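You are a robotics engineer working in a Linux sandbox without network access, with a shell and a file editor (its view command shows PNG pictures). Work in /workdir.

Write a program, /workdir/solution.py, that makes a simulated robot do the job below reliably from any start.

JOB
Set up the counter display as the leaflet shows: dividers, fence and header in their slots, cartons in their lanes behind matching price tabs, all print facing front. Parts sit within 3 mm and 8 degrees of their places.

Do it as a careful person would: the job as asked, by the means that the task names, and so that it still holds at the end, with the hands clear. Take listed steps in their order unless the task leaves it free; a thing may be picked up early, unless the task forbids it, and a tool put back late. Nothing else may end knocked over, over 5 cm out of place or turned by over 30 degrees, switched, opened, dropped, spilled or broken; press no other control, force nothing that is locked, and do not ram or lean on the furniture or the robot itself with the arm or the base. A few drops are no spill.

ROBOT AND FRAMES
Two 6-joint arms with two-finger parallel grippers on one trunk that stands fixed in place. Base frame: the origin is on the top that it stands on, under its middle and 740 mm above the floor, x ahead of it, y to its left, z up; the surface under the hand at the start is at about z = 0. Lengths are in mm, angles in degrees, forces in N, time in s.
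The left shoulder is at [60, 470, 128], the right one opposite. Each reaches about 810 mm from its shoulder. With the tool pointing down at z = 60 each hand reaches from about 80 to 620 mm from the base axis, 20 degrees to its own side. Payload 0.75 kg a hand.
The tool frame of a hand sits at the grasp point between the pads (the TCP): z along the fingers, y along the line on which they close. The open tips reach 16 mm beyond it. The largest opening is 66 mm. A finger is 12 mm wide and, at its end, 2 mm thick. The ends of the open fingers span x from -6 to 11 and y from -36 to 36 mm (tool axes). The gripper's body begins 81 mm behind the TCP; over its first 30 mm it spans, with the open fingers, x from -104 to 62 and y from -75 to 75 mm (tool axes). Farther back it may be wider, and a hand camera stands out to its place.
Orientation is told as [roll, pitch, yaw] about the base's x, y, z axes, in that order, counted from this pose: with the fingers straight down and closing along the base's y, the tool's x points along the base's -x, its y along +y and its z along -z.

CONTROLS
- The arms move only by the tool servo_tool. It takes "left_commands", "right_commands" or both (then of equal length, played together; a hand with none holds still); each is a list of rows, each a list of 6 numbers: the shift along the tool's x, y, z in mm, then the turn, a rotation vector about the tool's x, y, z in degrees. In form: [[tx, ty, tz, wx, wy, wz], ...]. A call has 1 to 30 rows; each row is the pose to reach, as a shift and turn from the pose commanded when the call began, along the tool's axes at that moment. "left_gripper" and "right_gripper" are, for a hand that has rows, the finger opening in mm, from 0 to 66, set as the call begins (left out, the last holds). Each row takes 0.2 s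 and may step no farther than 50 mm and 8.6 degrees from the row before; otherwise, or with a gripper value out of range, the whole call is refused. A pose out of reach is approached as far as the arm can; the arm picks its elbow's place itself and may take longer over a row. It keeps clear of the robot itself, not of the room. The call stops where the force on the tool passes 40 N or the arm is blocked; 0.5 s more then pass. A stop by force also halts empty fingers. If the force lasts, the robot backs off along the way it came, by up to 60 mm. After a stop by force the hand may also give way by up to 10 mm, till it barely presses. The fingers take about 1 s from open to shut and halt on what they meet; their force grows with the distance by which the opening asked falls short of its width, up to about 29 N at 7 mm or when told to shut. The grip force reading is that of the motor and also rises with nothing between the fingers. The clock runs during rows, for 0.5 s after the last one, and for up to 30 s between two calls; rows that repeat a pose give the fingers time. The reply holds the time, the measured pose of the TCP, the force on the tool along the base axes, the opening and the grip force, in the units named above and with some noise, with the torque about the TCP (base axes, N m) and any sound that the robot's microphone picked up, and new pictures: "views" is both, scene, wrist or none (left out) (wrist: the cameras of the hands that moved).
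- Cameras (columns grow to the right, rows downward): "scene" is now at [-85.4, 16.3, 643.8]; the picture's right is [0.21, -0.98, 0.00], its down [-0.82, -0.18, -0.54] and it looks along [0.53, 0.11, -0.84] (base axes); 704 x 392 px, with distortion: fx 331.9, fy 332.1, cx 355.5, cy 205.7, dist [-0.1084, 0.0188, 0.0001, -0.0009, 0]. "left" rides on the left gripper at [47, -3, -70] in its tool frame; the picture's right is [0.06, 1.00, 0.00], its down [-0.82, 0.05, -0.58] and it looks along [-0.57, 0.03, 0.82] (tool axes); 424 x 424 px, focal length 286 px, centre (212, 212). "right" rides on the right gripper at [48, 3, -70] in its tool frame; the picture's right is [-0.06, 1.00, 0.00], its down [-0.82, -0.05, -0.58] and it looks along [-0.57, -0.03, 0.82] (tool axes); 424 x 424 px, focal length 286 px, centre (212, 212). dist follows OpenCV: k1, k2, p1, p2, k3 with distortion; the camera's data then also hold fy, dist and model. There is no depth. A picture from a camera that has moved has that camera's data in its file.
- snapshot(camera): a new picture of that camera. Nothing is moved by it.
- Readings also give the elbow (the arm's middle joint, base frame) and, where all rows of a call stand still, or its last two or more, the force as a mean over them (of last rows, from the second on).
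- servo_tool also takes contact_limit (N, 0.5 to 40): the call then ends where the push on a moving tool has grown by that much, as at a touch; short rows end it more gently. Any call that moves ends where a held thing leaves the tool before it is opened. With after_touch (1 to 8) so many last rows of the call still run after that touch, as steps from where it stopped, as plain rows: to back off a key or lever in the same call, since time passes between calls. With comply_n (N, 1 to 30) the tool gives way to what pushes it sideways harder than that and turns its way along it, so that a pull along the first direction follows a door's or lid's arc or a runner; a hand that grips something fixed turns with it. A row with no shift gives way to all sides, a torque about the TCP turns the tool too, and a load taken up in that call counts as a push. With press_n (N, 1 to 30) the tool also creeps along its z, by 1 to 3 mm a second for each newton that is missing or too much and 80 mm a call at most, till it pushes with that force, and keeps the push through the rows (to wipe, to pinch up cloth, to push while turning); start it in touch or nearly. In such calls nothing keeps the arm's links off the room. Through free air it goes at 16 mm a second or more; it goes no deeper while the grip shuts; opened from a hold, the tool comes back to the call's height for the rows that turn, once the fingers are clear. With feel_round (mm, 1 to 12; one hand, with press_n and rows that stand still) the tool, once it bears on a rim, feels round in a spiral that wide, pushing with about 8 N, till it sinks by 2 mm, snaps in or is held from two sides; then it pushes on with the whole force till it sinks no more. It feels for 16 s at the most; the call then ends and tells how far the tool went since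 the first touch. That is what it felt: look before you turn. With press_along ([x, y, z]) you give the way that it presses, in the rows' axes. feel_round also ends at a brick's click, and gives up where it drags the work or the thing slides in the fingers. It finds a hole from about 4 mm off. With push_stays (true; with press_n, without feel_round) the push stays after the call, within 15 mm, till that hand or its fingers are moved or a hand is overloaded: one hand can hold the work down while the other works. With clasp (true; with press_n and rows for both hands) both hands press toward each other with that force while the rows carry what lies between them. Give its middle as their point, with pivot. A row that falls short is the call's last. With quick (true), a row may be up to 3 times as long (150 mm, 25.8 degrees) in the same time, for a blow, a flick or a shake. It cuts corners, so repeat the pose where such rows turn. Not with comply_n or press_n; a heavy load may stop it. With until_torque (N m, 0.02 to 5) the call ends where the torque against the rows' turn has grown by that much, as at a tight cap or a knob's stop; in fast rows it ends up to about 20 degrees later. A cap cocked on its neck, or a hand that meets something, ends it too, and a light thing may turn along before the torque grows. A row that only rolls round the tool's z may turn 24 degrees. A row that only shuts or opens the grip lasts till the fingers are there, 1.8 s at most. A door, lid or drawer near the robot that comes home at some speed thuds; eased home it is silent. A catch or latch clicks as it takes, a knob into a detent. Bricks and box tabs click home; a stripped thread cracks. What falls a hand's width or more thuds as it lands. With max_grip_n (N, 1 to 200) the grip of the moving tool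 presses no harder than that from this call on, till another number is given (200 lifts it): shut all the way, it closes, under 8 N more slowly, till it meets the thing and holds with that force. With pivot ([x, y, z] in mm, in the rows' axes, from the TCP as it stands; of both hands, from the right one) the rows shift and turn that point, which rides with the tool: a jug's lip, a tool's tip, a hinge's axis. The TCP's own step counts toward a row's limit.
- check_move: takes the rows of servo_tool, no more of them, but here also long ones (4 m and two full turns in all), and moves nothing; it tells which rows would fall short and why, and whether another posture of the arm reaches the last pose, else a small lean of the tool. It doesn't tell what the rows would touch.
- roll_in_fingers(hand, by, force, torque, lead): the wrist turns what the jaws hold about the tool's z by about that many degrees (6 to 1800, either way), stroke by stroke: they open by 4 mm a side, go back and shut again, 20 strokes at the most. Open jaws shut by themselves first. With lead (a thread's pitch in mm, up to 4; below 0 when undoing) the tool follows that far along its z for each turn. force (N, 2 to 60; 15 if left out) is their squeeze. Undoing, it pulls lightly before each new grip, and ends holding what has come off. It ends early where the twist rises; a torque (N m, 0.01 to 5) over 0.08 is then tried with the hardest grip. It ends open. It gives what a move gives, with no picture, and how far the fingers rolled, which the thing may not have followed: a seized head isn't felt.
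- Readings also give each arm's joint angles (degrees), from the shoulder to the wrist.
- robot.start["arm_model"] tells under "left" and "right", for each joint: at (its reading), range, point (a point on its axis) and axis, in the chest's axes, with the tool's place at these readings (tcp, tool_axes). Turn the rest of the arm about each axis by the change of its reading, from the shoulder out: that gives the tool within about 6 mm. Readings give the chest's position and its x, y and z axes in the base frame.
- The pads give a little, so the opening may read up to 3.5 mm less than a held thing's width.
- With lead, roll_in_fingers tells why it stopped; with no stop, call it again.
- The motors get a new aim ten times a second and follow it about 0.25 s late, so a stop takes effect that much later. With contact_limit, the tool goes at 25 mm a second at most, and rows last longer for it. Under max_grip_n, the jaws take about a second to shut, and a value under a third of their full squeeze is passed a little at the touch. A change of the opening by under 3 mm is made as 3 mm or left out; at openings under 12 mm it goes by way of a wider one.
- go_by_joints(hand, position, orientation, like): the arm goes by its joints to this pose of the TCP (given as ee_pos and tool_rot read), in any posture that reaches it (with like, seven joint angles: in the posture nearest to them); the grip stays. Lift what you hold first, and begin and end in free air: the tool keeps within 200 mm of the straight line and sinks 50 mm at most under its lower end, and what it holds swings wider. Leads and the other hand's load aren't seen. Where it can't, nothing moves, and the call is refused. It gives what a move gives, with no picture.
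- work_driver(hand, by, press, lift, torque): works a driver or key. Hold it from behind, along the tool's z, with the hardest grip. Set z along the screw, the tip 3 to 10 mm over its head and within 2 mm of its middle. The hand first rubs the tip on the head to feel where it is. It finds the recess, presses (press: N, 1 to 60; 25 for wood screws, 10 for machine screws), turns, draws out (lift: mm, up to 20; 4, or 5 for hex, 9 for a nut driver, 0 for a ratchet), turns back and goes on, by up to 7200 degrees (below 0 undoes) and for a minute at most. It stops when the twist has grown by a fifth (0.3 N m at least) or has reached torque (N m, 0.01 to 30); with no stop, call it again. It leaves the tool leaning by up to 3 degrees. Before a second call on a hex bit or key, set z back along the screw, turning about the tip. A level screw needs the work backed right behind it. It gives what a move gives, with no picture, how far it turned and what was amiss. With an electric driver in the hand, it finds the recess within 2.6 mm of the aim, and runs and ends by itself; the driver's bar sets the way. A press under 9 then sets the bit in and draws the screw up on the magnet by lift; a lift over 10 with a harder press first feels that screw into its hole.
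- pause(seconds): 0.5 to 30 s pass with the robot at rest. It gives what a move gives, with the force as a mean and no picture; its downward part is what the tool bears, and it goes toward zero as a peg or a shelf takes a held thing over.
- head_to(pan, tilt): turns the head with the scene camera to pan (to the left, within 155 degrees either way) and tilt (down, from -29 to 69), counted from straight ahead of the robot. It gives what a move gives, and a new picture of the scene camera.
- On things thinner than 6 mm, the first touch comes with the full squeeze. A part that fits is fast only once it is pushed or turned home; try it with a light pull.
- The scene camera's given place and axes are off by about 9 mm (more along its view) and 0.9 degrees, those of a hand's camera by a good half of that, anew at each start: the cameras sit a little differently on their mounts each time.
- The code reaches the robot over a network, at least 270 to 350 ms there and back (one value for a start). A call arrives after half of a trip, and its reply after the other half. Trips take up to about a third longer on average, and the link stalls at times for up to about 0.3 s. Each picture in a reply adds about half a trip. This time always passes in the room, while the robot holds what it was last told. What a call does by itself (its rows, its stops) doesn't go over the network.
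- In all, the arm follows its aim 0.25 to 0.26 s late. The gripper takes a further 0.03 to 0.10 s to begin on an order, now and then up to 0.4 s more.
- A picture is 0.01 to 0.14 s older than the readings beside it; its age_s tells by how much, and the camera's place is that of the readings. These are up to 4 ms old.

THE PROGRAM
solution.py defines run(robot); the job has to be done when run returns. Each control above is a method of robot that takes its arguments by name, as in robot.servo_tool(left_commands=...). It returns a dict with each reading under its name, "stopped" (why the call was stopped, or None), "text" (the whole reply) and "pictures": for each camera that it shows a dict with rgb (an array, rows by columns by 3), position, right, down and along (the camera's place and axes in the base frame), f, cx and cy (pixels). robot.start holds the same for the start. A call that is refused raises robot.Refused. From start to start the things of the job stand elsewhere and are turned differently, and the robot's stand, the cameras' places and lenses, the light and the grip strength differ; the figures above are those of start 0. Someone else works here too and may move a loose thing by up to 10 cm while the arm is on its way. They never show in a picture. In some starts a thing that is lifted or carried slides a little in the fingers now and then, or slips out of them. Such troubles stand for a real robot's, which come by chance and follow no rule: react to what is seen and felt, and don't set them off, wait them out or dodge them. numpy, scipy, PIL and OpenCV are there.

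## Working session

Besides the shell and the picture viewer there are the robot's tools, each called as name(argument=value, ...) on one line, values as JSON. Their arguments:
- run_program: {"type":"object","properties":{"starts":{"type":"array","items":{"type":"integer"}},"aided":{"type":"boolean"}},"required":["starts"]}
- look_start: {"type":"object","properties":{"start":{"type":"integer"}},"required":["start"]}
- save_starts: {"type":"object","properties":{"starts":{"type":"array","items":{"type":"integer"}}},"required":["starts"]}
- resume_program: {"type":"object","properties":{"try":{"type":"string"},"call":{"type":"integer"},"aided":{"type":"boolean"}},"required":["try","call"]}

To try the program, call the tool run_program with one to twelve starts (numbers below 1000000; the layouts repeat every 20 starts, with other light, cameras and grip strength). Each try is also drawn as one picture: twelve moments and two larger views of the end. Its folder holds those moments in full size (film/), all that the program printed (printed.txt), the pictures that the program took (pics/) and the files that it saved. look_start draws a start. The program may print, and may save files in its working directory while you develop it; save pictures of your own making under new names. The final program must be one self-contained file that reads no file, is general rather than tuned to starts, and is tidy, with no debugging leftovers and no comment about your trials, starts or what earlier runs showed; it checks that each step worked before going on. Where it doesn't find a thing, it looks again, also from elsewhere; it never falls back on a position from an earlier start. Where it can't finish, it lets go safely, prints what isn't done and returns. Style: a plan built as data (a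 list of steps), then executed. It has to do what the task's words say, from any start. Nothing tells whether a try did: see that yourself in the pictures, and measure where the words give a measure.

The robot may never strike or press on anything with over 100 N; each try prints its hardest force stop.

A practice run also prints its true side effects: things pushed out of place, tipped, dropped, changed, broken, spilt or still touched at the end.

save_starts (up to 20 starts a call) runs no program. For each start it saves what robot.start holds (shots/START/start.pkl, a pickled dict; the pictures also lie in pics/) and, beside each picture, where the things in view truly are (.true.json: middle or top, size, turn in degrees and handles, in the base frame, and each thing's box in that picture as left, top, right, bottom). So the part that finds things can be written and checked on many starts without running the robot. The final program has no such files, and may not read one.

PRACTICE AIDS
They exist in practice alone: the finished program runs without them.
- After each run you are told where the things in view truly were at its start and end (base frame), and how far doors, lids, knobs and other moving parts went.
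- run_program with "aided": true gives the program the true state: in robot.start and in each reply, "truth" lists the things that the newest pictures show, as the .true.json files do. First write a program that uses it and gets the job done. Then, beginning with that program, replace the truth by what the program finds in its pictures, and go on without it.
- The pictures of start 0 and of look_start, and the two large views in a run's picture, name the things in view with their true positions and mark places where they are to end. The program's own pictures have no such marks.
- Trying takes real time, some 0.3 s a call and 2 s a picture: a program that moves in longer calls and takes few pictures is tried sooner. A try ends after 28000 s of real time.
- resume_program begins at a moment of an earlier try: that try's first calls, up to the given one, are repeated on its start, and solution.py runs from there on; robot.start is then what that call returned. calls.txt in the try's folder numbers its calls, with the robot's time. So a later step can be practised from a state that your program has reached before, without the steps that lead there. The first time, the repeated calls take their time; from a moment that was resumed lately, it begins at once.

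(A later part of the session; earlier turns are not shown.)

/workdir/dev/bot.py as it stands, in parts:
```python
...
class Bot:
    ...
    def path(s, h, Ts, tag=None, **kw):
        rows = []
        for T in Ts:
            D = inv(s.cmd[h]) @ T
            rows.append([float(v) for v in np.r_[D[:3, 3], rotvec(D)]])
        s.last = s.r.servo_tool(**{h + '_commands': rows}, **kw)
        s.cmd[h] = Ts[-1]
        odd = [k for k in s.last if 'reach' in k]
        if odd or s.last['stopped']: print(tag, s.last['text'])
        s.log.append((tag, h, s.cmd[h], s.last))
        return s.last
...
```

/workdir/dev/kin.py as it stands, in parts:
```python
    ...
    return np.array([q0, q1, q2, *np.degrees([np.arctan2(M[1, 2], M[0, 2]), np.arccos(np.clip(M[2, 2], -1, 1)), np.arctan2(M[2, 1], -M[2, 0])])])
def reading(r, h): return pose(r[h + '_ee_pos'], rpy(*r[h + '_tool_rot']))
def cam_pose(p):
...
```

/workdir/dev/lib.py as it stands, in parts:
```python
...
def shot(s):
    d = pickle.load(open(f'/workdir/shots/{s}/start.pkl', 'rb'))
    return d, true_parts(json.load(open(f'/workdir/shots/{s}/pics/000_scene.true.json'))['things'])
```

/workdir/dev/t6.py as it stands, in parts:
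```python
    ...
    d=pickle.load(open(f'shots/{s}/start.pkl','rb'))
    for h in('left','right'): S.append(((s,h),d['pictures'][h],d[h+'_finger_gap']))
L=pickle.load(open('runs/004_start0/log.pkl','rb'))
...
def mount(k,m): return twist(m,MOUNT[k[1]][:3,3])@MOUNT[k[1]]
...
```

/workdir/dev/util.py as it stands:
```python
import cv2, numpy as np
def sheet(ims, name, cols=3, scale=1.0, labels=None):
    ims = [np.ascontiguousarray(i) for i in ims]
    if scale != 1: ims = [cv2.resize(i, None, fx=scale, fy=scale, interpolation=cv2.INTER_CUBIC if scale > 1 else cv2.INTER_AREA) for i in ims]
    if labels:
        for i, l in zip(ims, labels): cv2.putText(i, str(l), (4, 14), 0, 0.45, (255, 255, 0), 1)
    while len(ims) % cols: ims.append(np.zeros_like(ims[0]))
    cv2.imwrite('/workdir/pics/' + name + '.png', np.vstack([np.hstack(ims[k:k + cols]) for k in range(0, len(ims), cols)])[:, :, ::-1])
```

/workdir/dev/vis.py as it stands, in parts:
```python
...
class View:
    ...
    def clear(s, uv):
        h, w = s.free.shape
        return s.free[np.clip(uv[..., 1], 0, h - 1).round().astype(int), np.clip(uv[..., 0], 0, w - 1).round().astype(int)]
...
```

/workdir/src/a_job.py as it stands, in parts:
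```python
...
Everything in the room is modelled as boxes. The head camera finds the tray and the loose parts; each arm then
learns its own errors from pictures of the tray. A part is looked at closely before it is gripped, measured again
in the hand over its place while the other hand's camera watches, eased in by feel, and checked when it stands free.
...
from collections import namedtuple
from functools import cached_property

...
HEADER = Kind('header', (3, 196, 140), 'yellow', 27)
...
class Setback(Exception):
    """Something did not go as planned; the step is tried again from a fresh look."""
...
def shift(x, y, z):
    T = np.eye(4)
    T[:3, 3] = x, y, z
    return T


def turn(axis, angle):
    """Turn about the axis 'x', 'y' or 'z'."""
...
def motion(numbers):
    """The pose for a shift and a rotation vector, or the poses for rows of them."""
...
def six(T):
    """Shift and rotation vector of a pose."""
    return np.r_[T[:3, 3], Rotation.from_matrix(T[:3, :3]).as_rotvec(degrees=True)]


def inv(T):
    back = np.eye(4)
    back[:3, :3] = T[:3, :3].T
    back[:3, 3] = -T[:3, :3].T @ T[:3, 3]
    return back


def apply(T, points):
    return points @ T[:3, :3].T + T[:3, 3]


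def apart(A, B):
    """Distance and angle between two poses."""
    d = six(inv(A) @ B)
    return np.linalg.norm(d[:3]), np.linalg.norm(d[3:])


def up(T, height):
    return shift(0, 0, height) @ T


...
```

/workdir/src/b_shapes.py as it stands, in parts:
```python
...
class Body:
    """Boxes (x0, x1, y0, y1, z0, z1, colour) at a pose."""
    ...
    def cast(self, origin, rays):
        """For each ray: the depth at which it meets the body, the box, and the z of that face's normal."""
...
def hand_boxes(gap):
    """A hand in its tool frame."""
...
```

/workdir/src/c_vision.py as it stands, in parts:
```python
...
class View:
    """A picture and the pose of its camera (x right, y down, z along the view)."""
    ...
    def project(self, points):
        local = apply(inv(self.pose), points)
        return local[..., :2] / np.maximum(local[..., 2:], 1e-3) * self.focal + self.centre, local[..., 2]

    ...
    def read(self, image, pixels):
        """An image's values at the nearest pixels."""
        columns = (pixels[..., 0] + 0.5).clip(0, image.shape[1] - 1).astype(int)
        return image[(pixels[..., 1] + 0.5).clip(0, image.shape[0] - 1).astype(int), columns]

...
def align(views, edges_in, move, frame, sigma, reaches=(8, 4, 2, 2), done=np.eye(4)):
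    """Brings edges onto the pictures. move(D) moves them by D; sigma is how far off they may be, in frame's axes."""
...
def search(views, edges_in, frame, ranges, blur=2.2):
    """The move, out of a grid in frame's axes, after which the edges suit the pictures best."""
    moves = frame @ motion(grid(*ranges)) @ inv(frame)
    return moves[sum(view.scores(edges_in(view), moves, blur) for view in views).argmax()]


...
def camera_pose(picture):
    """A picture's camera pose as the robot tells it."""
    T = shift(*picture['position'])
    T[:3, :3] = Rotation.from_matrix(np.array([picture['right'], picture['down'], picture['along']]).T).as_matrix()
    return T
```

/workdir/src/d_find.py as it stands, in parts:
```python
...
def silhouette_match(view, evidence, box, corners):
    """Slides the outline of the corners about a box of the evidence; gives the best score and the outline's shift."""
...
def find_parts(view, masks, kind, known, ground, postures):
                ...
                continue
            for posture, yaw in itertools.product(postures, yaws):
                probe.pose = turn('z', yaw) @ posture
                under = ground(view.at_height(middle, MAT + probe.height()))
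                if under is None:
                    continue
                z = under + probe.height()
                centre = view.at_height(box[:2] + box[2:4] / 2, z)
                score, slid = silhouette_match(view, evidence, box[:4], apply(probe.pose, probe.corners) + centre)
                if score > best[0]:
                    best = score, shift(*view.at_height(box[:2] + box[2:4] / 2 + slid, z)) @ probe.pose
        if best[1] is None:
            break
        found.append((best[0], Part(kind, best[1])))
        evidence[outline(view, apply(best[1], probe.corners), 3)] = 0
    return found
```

```bash
cd /workdir; python - <<'EOF'
s=open('src/d_find.py').read()
s=s.replace("""                score, slid = silhouette_match(view, evidence, box[:4], apply(probe.pose, probe.corners) + centre)
""","""                corners = apply(probe.pose, probe.corners) + centre
                if probe.thin and posture[2, 2] > 0.9:  # its foot is hidden in a rack
                    corners[:, 2] = corners[:, 2].clip(under + 7)
                score, slid = silhouette_match(view, evidence, box[:4], corners)
""")
s+='''def print_side(view, masks, bodies, part):
    """1 if the view shows the part's print where its pose has it, -1 if the part is the other way round, else 0."""
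    x, y, z = part.half
    side = np.sign(apply(inv(part.pose), view.pose[:3, 3])[0])
    mark, depths = ('green', (6, 30)) if part.kind is HEADER else ('white', (7, 17)) if part.thin else ('green', (3, 12))
    points = [(side * x, across, z - depth) for across in np.linspace(-0.8, 0.8, 25) * y
              for depth in np.linspace(*depths, 8)]
    pixels = view.project(apply(part.pose, np.array(points)))[0]
    pixels = pixels[(view.read(view.free, pixels) > 0) & (view.cast(bodies, pixels)[1] == bodies.index(part))]
    if len(pixels) < 50:
        return 0
    marked, plain = (view.read(masks[name], pixels).mean() for name in (mark, part.kind.colour))
    return -side if marked > 0.12 else side if marked < 0.03 and plain > 0.7 else 0


def finger_corners(gap, side):
    """Four corners of a finger's outline as its own camera sees it, in the tool frame."""
    corners = np.array([(-16.4, 4.0, -25), (-1.56, -0.12, 15.6), (8.1, 0.1, 16), (11.5, 2.2, -2)])
    return (corners + (0, gap / 2, 0)) * (1, side, 1)


def hide_fingers(view, mount, gap):
    """Takes the hand's own fingers out of a view's free pixels."""
    hidden = np.zeros_like(view.free)
    for side in (-1, 1):
        a, b, c, d = view.project(apply(view.pose @ inv(mount), finger_corners(gap, side)))[0]
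        inner, outer = (p + 900 * (q - p) / np.linalg.norm(q - p) for p, q in ((b, a), (c, d)))
        if gap < 30:  # the finger's root comes into view
            outer[1] = min(outer[1], c[1] + 80)
        cv2.fillPoly(hidden, [np.array([inner, b, c, outer, (outer[0], inner[1])]).astype(np.int32)], 1)
    view.free[cv2.dilate(hidden, np.ones((11, 11), np.uint8)) > 0] = 0


def fit_mount(pictures, gap, mount):
    """The true pose of a hand's camera in the tool frame, from the fingers' outlines in its pictures."""
    views = [View(picture, mount) for picture in pictures]

    def edges_in(view):
        points, across = [], []
        for side in (-1, 1):
            corners = finger_corners(gap, side)
            for a, b, first, last, count in zip(corners, corners[1:], (0.35, 0.2, 0.1), (0.95, 0.8, 0.9), (30, 8, 20)):
                along = np.subtract(*view.project(np.array([b, a]))[0])
                points.append(np.linspace(a + first * (b - a), a + last * (b - a), count))
                across.append(np.tile(side * along[::-1] * [1, -1] / np.linalg.norm(along), (count, 1)))
        points = np.vstack(points)
        return Edges(points, view.project(points)[0], np.vstack(across), np.full((len(points), 3), 3 ** -0.5),
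                     np.full(len(points), 0.8))

    def move(change):
        for view in views:
            view.pose = inv(change) @ view.pose

    jump = search(views, edges_in, np.eye(4), ((16, 1), (12, 1), (12, 2), 0, 0, 0), 1.5)
    move(jump)
    align(views, edges_in, move, shift(*mount[:3, 3]), (5, 5, 5, 0.3, 0.3, 0.3), (6, 4, 2, 2), jump)
    return views[0].pose


'''
open('src/d_find.py','w').write(s)
EOF
cat > src/e_arm.py <<'EOF'
# ---------------------------------------------------------------------------------------------------------- arms

SHOULDERS = {'left': (60, 470, 128), 'right': (60, -470, 128)}
DOWN = turn('y', 180)  # the tool pointing down, with its camera toward the robot
JOINT_AXES = 'zyyzyz'  # waist, shoulder, elbow, forearm roll, wrist pitch, wrist roll
LOWEST, HIGHEST = np.array([-150, -85, 29, -100, 18, -168]), np.array([150, 65, 160, 100, 121, 168])
PLAY = np.array([0.16, 0.7, 0.3, 0.08, 0.08, 0.08])  # by how much a moving joint trails its command
OPEN = 66
FOREARM = [(-35, 35, -35, 35, -300, 30, 'black')]

# How far off an arm may be: joint zeros, joint gains, sag under weight, the pose of its foot and of its hand.
DOUBT = np.array([[3] * 6, [0.01] * 6, [0.01, 0.1, 0.2, 0.3, 0.2, 0.01], [20, 20, 1.5, 0.3, 0.3, 1],
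                  [0.7, 0.7, 0.7, 0.3, 0.3, 0.3]])


def links(side, angles):
    """Poses of the six joints and of the tool."""
    poses = [shift(*SHOULDERS[side])]
    for axis, angle, offset in zip(JOINT_AXES, angles, (0, 0, (60, 0, 300), (0, 0, 300), 0, 0)):
        poses.append((poses[-1] @ shift(*offset) if offset else poses[-1]) @ turn(axis, angle))
    return poses[1:] + [poses[-1] @ shift(0, 0, 200)]


def joint_angles(side, tool):
    """Angles that put the tool at a pose, or stretch the arm toward it."""
    x, y, z = apply(tool, np.array([0, 0, -200])) - SHOULDERS[side]
    upper, crank = np.hypot(60, 300), np.arctan2(60, 300)
    reach = np.clip(np.linalg.norm([x, y, z]), 10, upper + 299.999)
    bend = np.arccos((reach ** 2 - upper ** 2 - 300 ** 2) / (600 * upper))
    lean = np.arctan2(np.hypot(x, y), z) - np.arccos((reach ** 2 + upper ** 2 - 300 ** 2) / (2 * upper * reach))
    waist, shoulder, elbow = np.degrees([np.arctan2(y, x), lean - crank, bend + crank])
    M = inv(turn('z', waist) @ turn('y', shoulder + elbow)) @ tool
    wrist = np.arctan2(M[1, 2], M[0, 2]), np.arccos(M[2, 2].clip(-1, 1)), np.arctan2(M[2, 1], -M[2, 0])
    return np.array([waist, shoulder, elbow, *np.degrees(wrist)])


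def error_terms(side, angles):
    """What each joint's zero, gain and sag are multiplied by."""
    poses = links(side, angles)
    centres = np.array([(poses[1] + poses[2]) / 2, (poses[2] + poses[3]) / 2, poses[5] @ shift(0, 0, 80)])[:, :3, 3]
    torques = [np.cross((centres[first:] - T[:3, 3]).sum(0), (0, 0, -0.009)) @ T[:3, 'xyz'.index(axis)]
               for T, axis, first in zip(poses, JOINT_AXES, (0, 0, 1, 1, 2, 2))]
    return np.array([np.ones(6), angles - (0, 15, 80, 0, 80, 0), torques])


@lru_cache
def hand_shell(gap):
    return Body(hand_boxes(gap), np.eye(4)).shell


def clearance(points, obstacles, limit=30):
    return min(body.distance(points, limit) for body in obstacles)


class Arm:
    """One arm: its motors, a model of its errors learnt from pictures, and what it holds."""

    def __init__(self, robot, side):
        self.robot, self.side = robot, side
        self.inward = -1 if side == 'left' else 1
        self.note(robot.start)
        self.aim = self.reading  # the pose last commanded
        self.slack = np.zeros(6)  # command less reading, for joints in the middle of their play
        self.mount = inv(self.reading) @ camera_pose(robot.start['pictures'][side])
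        self.errors = np.zeros_like(DOUBT)
        self.patch = np.eye(4)  # what the model left over at the last sighting
        self.sightings = []
        self.white = None  # how its camera shows white
        self.load, self.grip = None, None  # the part held, and the tool's pose in that part's frame
        self.forearm = Body(FOREARM, np.eye(4)).shell

    def note(self, reply):
        roll, pitch, yaw = reply[self.side + '_tool_rot']
        self.reading = shift(*reply[self.side + '_ee_pos']) @ turn('z', yaw) @ turn('y', pitch) @ turn('x', roll) @ DOWN
        self.angles = joint_angles(self.side, self.reading)
        self.gap = reply[self.side + '_finger_gap']

    # The model of its errors

    def foot(self):
        return shift(*SHOULDERS[self.side]) @ motion(self.errors[3]) @ inv(shift(*SHOULDERS[self.side]))

    def tool(self, angles=None):
        """Where the tool truly is at these motor angles, or now."""
        angles = self.angles if angles is None else angles
        angles = angles + (self.errors[:3] * error_terms(self.side, angles)).sum(0)
        return self.patch @ self.foot() @ links(self.side, angles)[-1] @ motion(self.errors[4])

    def solve(self, tool):
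        """Motor angles that truly put the tool at a pose, or None if it is out of reach."""
        angles = joint_angles(self.side, inv(self.patch @ self.foot()) @ tool @ inv(motion(self.errors[4])))
        motors = angles - (self.errors[:3] * error_terms(self.side, angles - self.errors[0])).sum(0)
        return motors if angles[2] > 20 and ((motors > LOWEST) & (motors < HIGHEST)).all() else None

    def learn(self, angles, tool, information):
        """Fits the model to all sightings of the tool; information is that of this one, in the tool's axes."""
        spread = np.linalg.inv(information + 1e-4 * np.eye(6)) + np.diag([0.3, 0.3, 0.3, 0.1, 0.1, 0.1]) ** 2
        self.sightings.append((angles, error_terms(self.side, angles), tool, np.linalg.inv(spread)))
        for _ in range(3 if len(self.sightings) < 12 else 1):
            normal, pull = np.diag(DOUBT.ravel() ** -2), -self.errors.ravel() / DOUBT.ravel() ** 2
            foot, hand = self.foot(), motion(self.errors[4])
            for motors, terms, seen, weight in self.sightings:
                poses = foot @ links(self.side, motors + (self.errors[:3] * terms).sum(0))
                back = inv(poses[-1] @ hand)
                turns = [(back @ T, 'xyz'.index(axis)) for T, axis in zip(poses, JOINT_AXES)]
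                base = back @ foot @ shift(*SHOULDERS[self.side])
                turns += [(base, axis) for axis in range(3)]
                axes, points = (np.array([T[:3, axis if k else 3] for T, axis in turns]) for k in (1, 0))
                spins = np.c_[np.radians(np.cross(points, axes)), axes].T
                slopes = np.hstack([*(spins[:, :6] * row for row in terms), np.r_[base[:3, :3], np.zeros((3, 3))],
                                    spins[:, 6:], np.eye(6)])
                miss = six(back @ seen)
                weight = weight / (1 + miss @ weight @ miss / 25) if len(self.sightings) > 12 else weight
                normal += slopes.T @ weight @ slopes
                pull += slopes.T @ weight @ miss
            self.errors += np.linalg.solve(normal, pull).reshape(DOUBT.shape)
        self.patch = tool @ inv(self.tool(angles)) @ self.patch

    # Its shape

    def bodies(self, angles=None):
        angles = self.angles if angles is None else angles
        return [Body(hand_boxes(self.gap), self.tool(angles)), Body(FOREARM, links(self.side, angles)[3])]

    def points(self, angles, gap, load=None, grip=None):
        """Points all over the hand, the forearm and a load."""
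        tool = self.tool(angles)
        points = [apply(tool, hand_shell(round(gap))), apply(links(self.side, angles)[3], self.forearm)]
        return np.vstack(points + ([apply(tool @ inv(grip), load.shell)] if load else []))

    def view(self):
        """A new picture of the hand's camera, where the model has it."""
        reply = self.robot.snapshot(camera=self.side)
        self.note(reply)
        return reply['pictures'][self.side]

    def aimed(self, turned, point, distance):
        """The tool's pose, turned as given, from which its camera looks at a point."""
        return shift(*point - apply(turned @ self.mount, np.array([0, 0, distance]))) @ turned

    # Its moves

    def send(self, poses, **options):
        """Commands tool poses, as the motors read them, row by row."""
        while poses:
            rows = [six(inv(self.aim) @ pose) for pose in poses[:30]]
            rows = list(itertools.takewhile(lambda row: np.linalg.norm(row[3:]) < 165, rows))
            reply = self.robot.servo_tool(**{self.side + '_commands': np.array(rows).tolist()}, **options)
            self.note(reply)
            self.aim, poses = poses[len(rows) - 1], poses[len(rows):]
            if self.load:
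                self.load.pose = self.tool() @ inv(self.grip)
            if reply['stopped'] or any('out of reach' in key for key in reply):
                self.aim, self.slack = self.reading, np.zeros(6)
                raise Setback(f"the {self.side} arm stopped: {reply['stopped'] or 'out of reach'}")

    def commands(self, waypoints, pace, ease=False):
        """Poses that lead the joints through waypoints at about pace mm a row, ahead of them by their play."""
        poses, here = [], self.angles
        for there in waypoints:
            distance, angle = apart(links(self.side, here)[-1], links(self.side, there)[-1])
            count = max(distance / pace, angle / 7, np.abs(there - here).max() / 7) * (1.6 if ease else 1)
            shares = np.linspace(0, 1, int(count) + 2)[1:]
            shares = (1 - np.cos(np.pi * shares)) / 2 if ease else shares
            lead = self.slack + PLAY * np.clip((there - here) / 0.05, -1, 1)
            poses += [links(self.side, here + share * (there - here) + lead)[-1] for share in shares]
            here = there
        filled = [self.aim]
        for pose in poses:
            step = six(inv(filled[-1]) @ pose)
            count = int(max(np.linalg.norm(step[:3]) / 46, np.linalg.norm(step[3:]) / 8)) + 1
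            filled += [filled[-1] @ motion(step * (i + 1) / count) for i in range(count)]
        return filled[1:]

    def move(self, waypoints, pace, ease=False, free=True, **options):
        """Goes through waypoints of motor angles; a move through free air also tells about the joints' slack."""
        before = ([self.angles] + waypoints)[-2]
        self.send(self.commands(waypoints, pace, ease), **options)
        if free:
            lead = joint_angles(self.side, self.aim) - self.angles - PLAY * np.sign(waypoints[-1] - before)
            self.slack += 0.5 * (lead - self.slack) * (np.abs(waypoints[-1] - before) > 0.05)

    def line(self, goal):
        """Waypoints along the straight way to a pose."""
        start = self.tool()
        step = six(inv(start) @ goal)
        count = int(np.linalg.norm(step[:3]) / 20) + 1
        waypoints = [self.solve(start @ motion(step * (i + 1) / count)) for i in range(count)]
        if any(angles is None for angles in waypoints):
            raise Setback(f"a place is out of the {self.side} arm's reach")
        return waypoints

    def glide(self, goal, pace=4.0, free=True):
        """Goes slowly and straight to a pose."""
        self.move(self.line(goal), pace, free=free)

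    def settle(self, goal, within, tries=4):
        """Glides to a pose and corrects till the tool is within so much of it sideways."""
        for _ in range(tries):
            self.glide(goal, 3)
            off = (self.tool() - goal)[:3, 3]
            if np.hypot(*off[:2]) < within and abs(off[2]) < 1.5:
                return

    def feel(self, goal, sway):
        """Creeps to a pose while circling ever wider about the way, so that a part finds past a rim."""
        poses = self.commands(self.line(goal), 0.3)
        shares = np.linspace(0, 1, len(poses))
        radii = sway * np.minimum(1.5 * shares, 6 * (1 - shares)).clip(0, 1)
        self.send([shift(radius * np.cos(1.1 * i), radius * np.sin(1.1 * i), 0) @ pose
                   for i, (radius, pose) in enumerate(zip(radii, poses))])

    def set_gap(self, gap, force=200, rows=1):
        self.send([self.aim] * rows, **{self.side + '_gripper': gap, 'max_grip_n': force})

    def raised(self, angles, height):
        """Motor angles with the tool straight above at a height, drawn in as far as the arm's reach needs."""
        tool = self.tool(angles)
        toward = np.r_[SHOULDERS[self.side][:2] - tool[:2, 3], 0]
        for share in np.arange(0, 0.4, 0.02):
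            found = self.solve(shift(*share * toward) @ up(tool, height - tool[2, 3]))
            if found is not None:
                return found
        return angles

    def travel(self, goal, obstacles, margin=14, **options):
        """Goes to a pose by the lowest way that keeps the hand and its load clear."""
        start, end = self.angles, self.solve(goal)
        if end is None:
            raise Setback(f"a place is out of the {self.side} arm's reach")
        gap = max(self.gap, options.get(self.side + '_gripper', 0))

        def room(angles):
            return clearance(self.points(angles, gap, self.load, self.grip), obstacles, margin)

        def tightest(a, b, need):
            count = int(max(apart(self.tool(a), self.tool(b))[0] / 14, np.abs(b - a).max() / 5)) + 2
            least = 0
            for angles in np.linspace(a, b, count)[1:-1]:
                least = min(least, room(angles) - need)
                if least < -margin:
                    break
            return least

        first, last = room(start) - 2, room(end) - 2
        top, best = max(self.tool(start)[2, 3], goal[2, 3]), (-np.inf, None)
        for rise in (None, 0, 20, 45, 75, 110, 150, 200):
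            a, b = (start, end) if rise is None else (self.raised(start, top + rise), self.raised(end, top + rise))
            near = rise is None and apart(self.tool(start), goal)[0] < 80
            spare = min(tightest(a, b, min(first, last) if near else margin),
                        tightest(start, a, first), tightest(b, end, last))
            if spare > best[0]:
                best = spare, [a, b, end]
            if spare >= 0:
                break
        if best[0] < 5 - margin:
            raise Setback(f'no clear way for the {self.side} arm')
        waypoints = [b for a, b in zip([start] + best[1], best[1]) if np.abs(b - a).max() > 0.3] or [end]
        self.move(waypoints, 40, ease=True, **options)


EOF
sed -i 's/^from functools import cached_property/from functools import cached_property, lru_cache/' src/a_job.py
cat > dev/u6.py <<'EOF'
import sys; sys.path.insert(0,'dev')
from lib import *
x,M=pickle.load(open('dev/fing.pkl','rb')); ims=[]
class R: pass
for s in range(6):
    d,P=shot(s); R.start=d
    for h in('left','right'):
        a=Arm(R,h); t=time.time(); m=fit_mount([d['pictures'][h]],d[h+'_finger_gap'],a.mount)
        print(s,h,six(m@inv(a.mount)),(m-a.mount)[:3,3],M[(s,h)],round(time.time()-t,2))
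        if s==0:
            L=pickle.load(open('runs/004_start0/log.pkl','rb'))
            for tag,hh,c,r in L:
                if tag=='gap' and hh==h:
                    v=View(r['pictures'][h],m); hide_fingers(v,m,r[h+'_finger_gap']); ims.append((np.clip((v.image.clip(0)/255)**.6*255,0,255)*np.where(v.free[...,None],1,[1,.6,.6])).astype(np.uint8))
sheet(ims,'a',5,0.65)
a.errors=np.random.randn(5,6)*DOUBT; T=shift(300,-100,80)@turn('z',30)@DOWN; q=a.solve(T); print(q,six(inv(T)@a.tool(q)))
t=time.time(); [a.tool(q) for i in range(100)]; print((time.time()-t)*10,'ms', len(a.points(q,20)))
EOF
python dev/u6.py
```

```text
0 left [-4.64 -2.77 -0.41 -0.04 -0.06  0.21] [-4.56 -2.64 -0.36] [-4.39 -2.45 -0.35  0.14 -0.01  0.39] 0.1
0 right [-10.14   0.85   2.72  -0.1   -0.11   0.37] [-10.03   1.03   2.8 ] [-10.46   1.18   2.95  -0.14  -0.05   0.31] 0.1
1 left [-5.11  3.45  4.01  0.08  0.05 -0.36] [-5.18  3.25  3.97] [-5.4   3.09  4.2  -0.12  0.16 -0.49] 0.09
1 right [ 1.68 -1.04 -2.53  0.14 -0.1   0.11] [ 1.8  -0.78 -2.44] [ 2.59 -0.26 -2.69  0.46 -0.19  0.45] 0.08
2 left [-0.82 -2.02  9.76  0.26  0.12 -0.36] [-0.99 -2.    9.65] [ 3.44 -0.58  1.74 -0.27 -0.17 -0.61] 0.09
2 right [-1.45 -1.55  2.26  0.24 -0.02 -0.04] [-1.42 -1.29  2.29] [-1.96 -0.52  2.    0.46 -0.04  0.19] 0.09
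3 left [-1.02 -5.55 -8.09  0.12 -0.07 -0.33] [-0.95 -5.68 -8.04] [-0.83 -5.61 -7.98  0.01 -0.09 -0.51] 0.09
3 right [-1.97 -1.03  0.05  0.23  0.02 -0.16] [-1.98 -0.88  0.05] [-1.62 -1.16 -0.06  0.43  0.08 -0.03] 0.09
4 left [-2.65 -1.91  0.53 -0.1  -0.06  0.09] [-2.57 -1.95  0.58] [-2.49 -2.25  0.85 -0.05 -0.14  0.12] 0.09
4 right [-0.06 -0.89 -1.62  0.11  0.01  0.1 ] [-0.08 -0.68 -1.63] [-0.94 -0.06 -1.77  0.52  0.21  0.41] 0.1
5 left [ 0.97  0.23  1.04 -0.05  0.14 -0.38] [ 0.77 -0.15  0.92] [ 0.96 -1.46  1.23 -0.37  0.43 -0.77] 0.09
5 right [ 5.02  0.32 -3.81  0.16 -0.06 -0.19] [ 5.09  0.37 -3.76] [ 4.93 -0.62 -3.34  0.2  -0.36 -0.19] 0.08
[56.62 17.25 93.98  0.69 63.3  19.64] [ 0.06 -0.03  0.08  0.01  0.01 -0.  ]
0.23013591766357422 ms 1642
```

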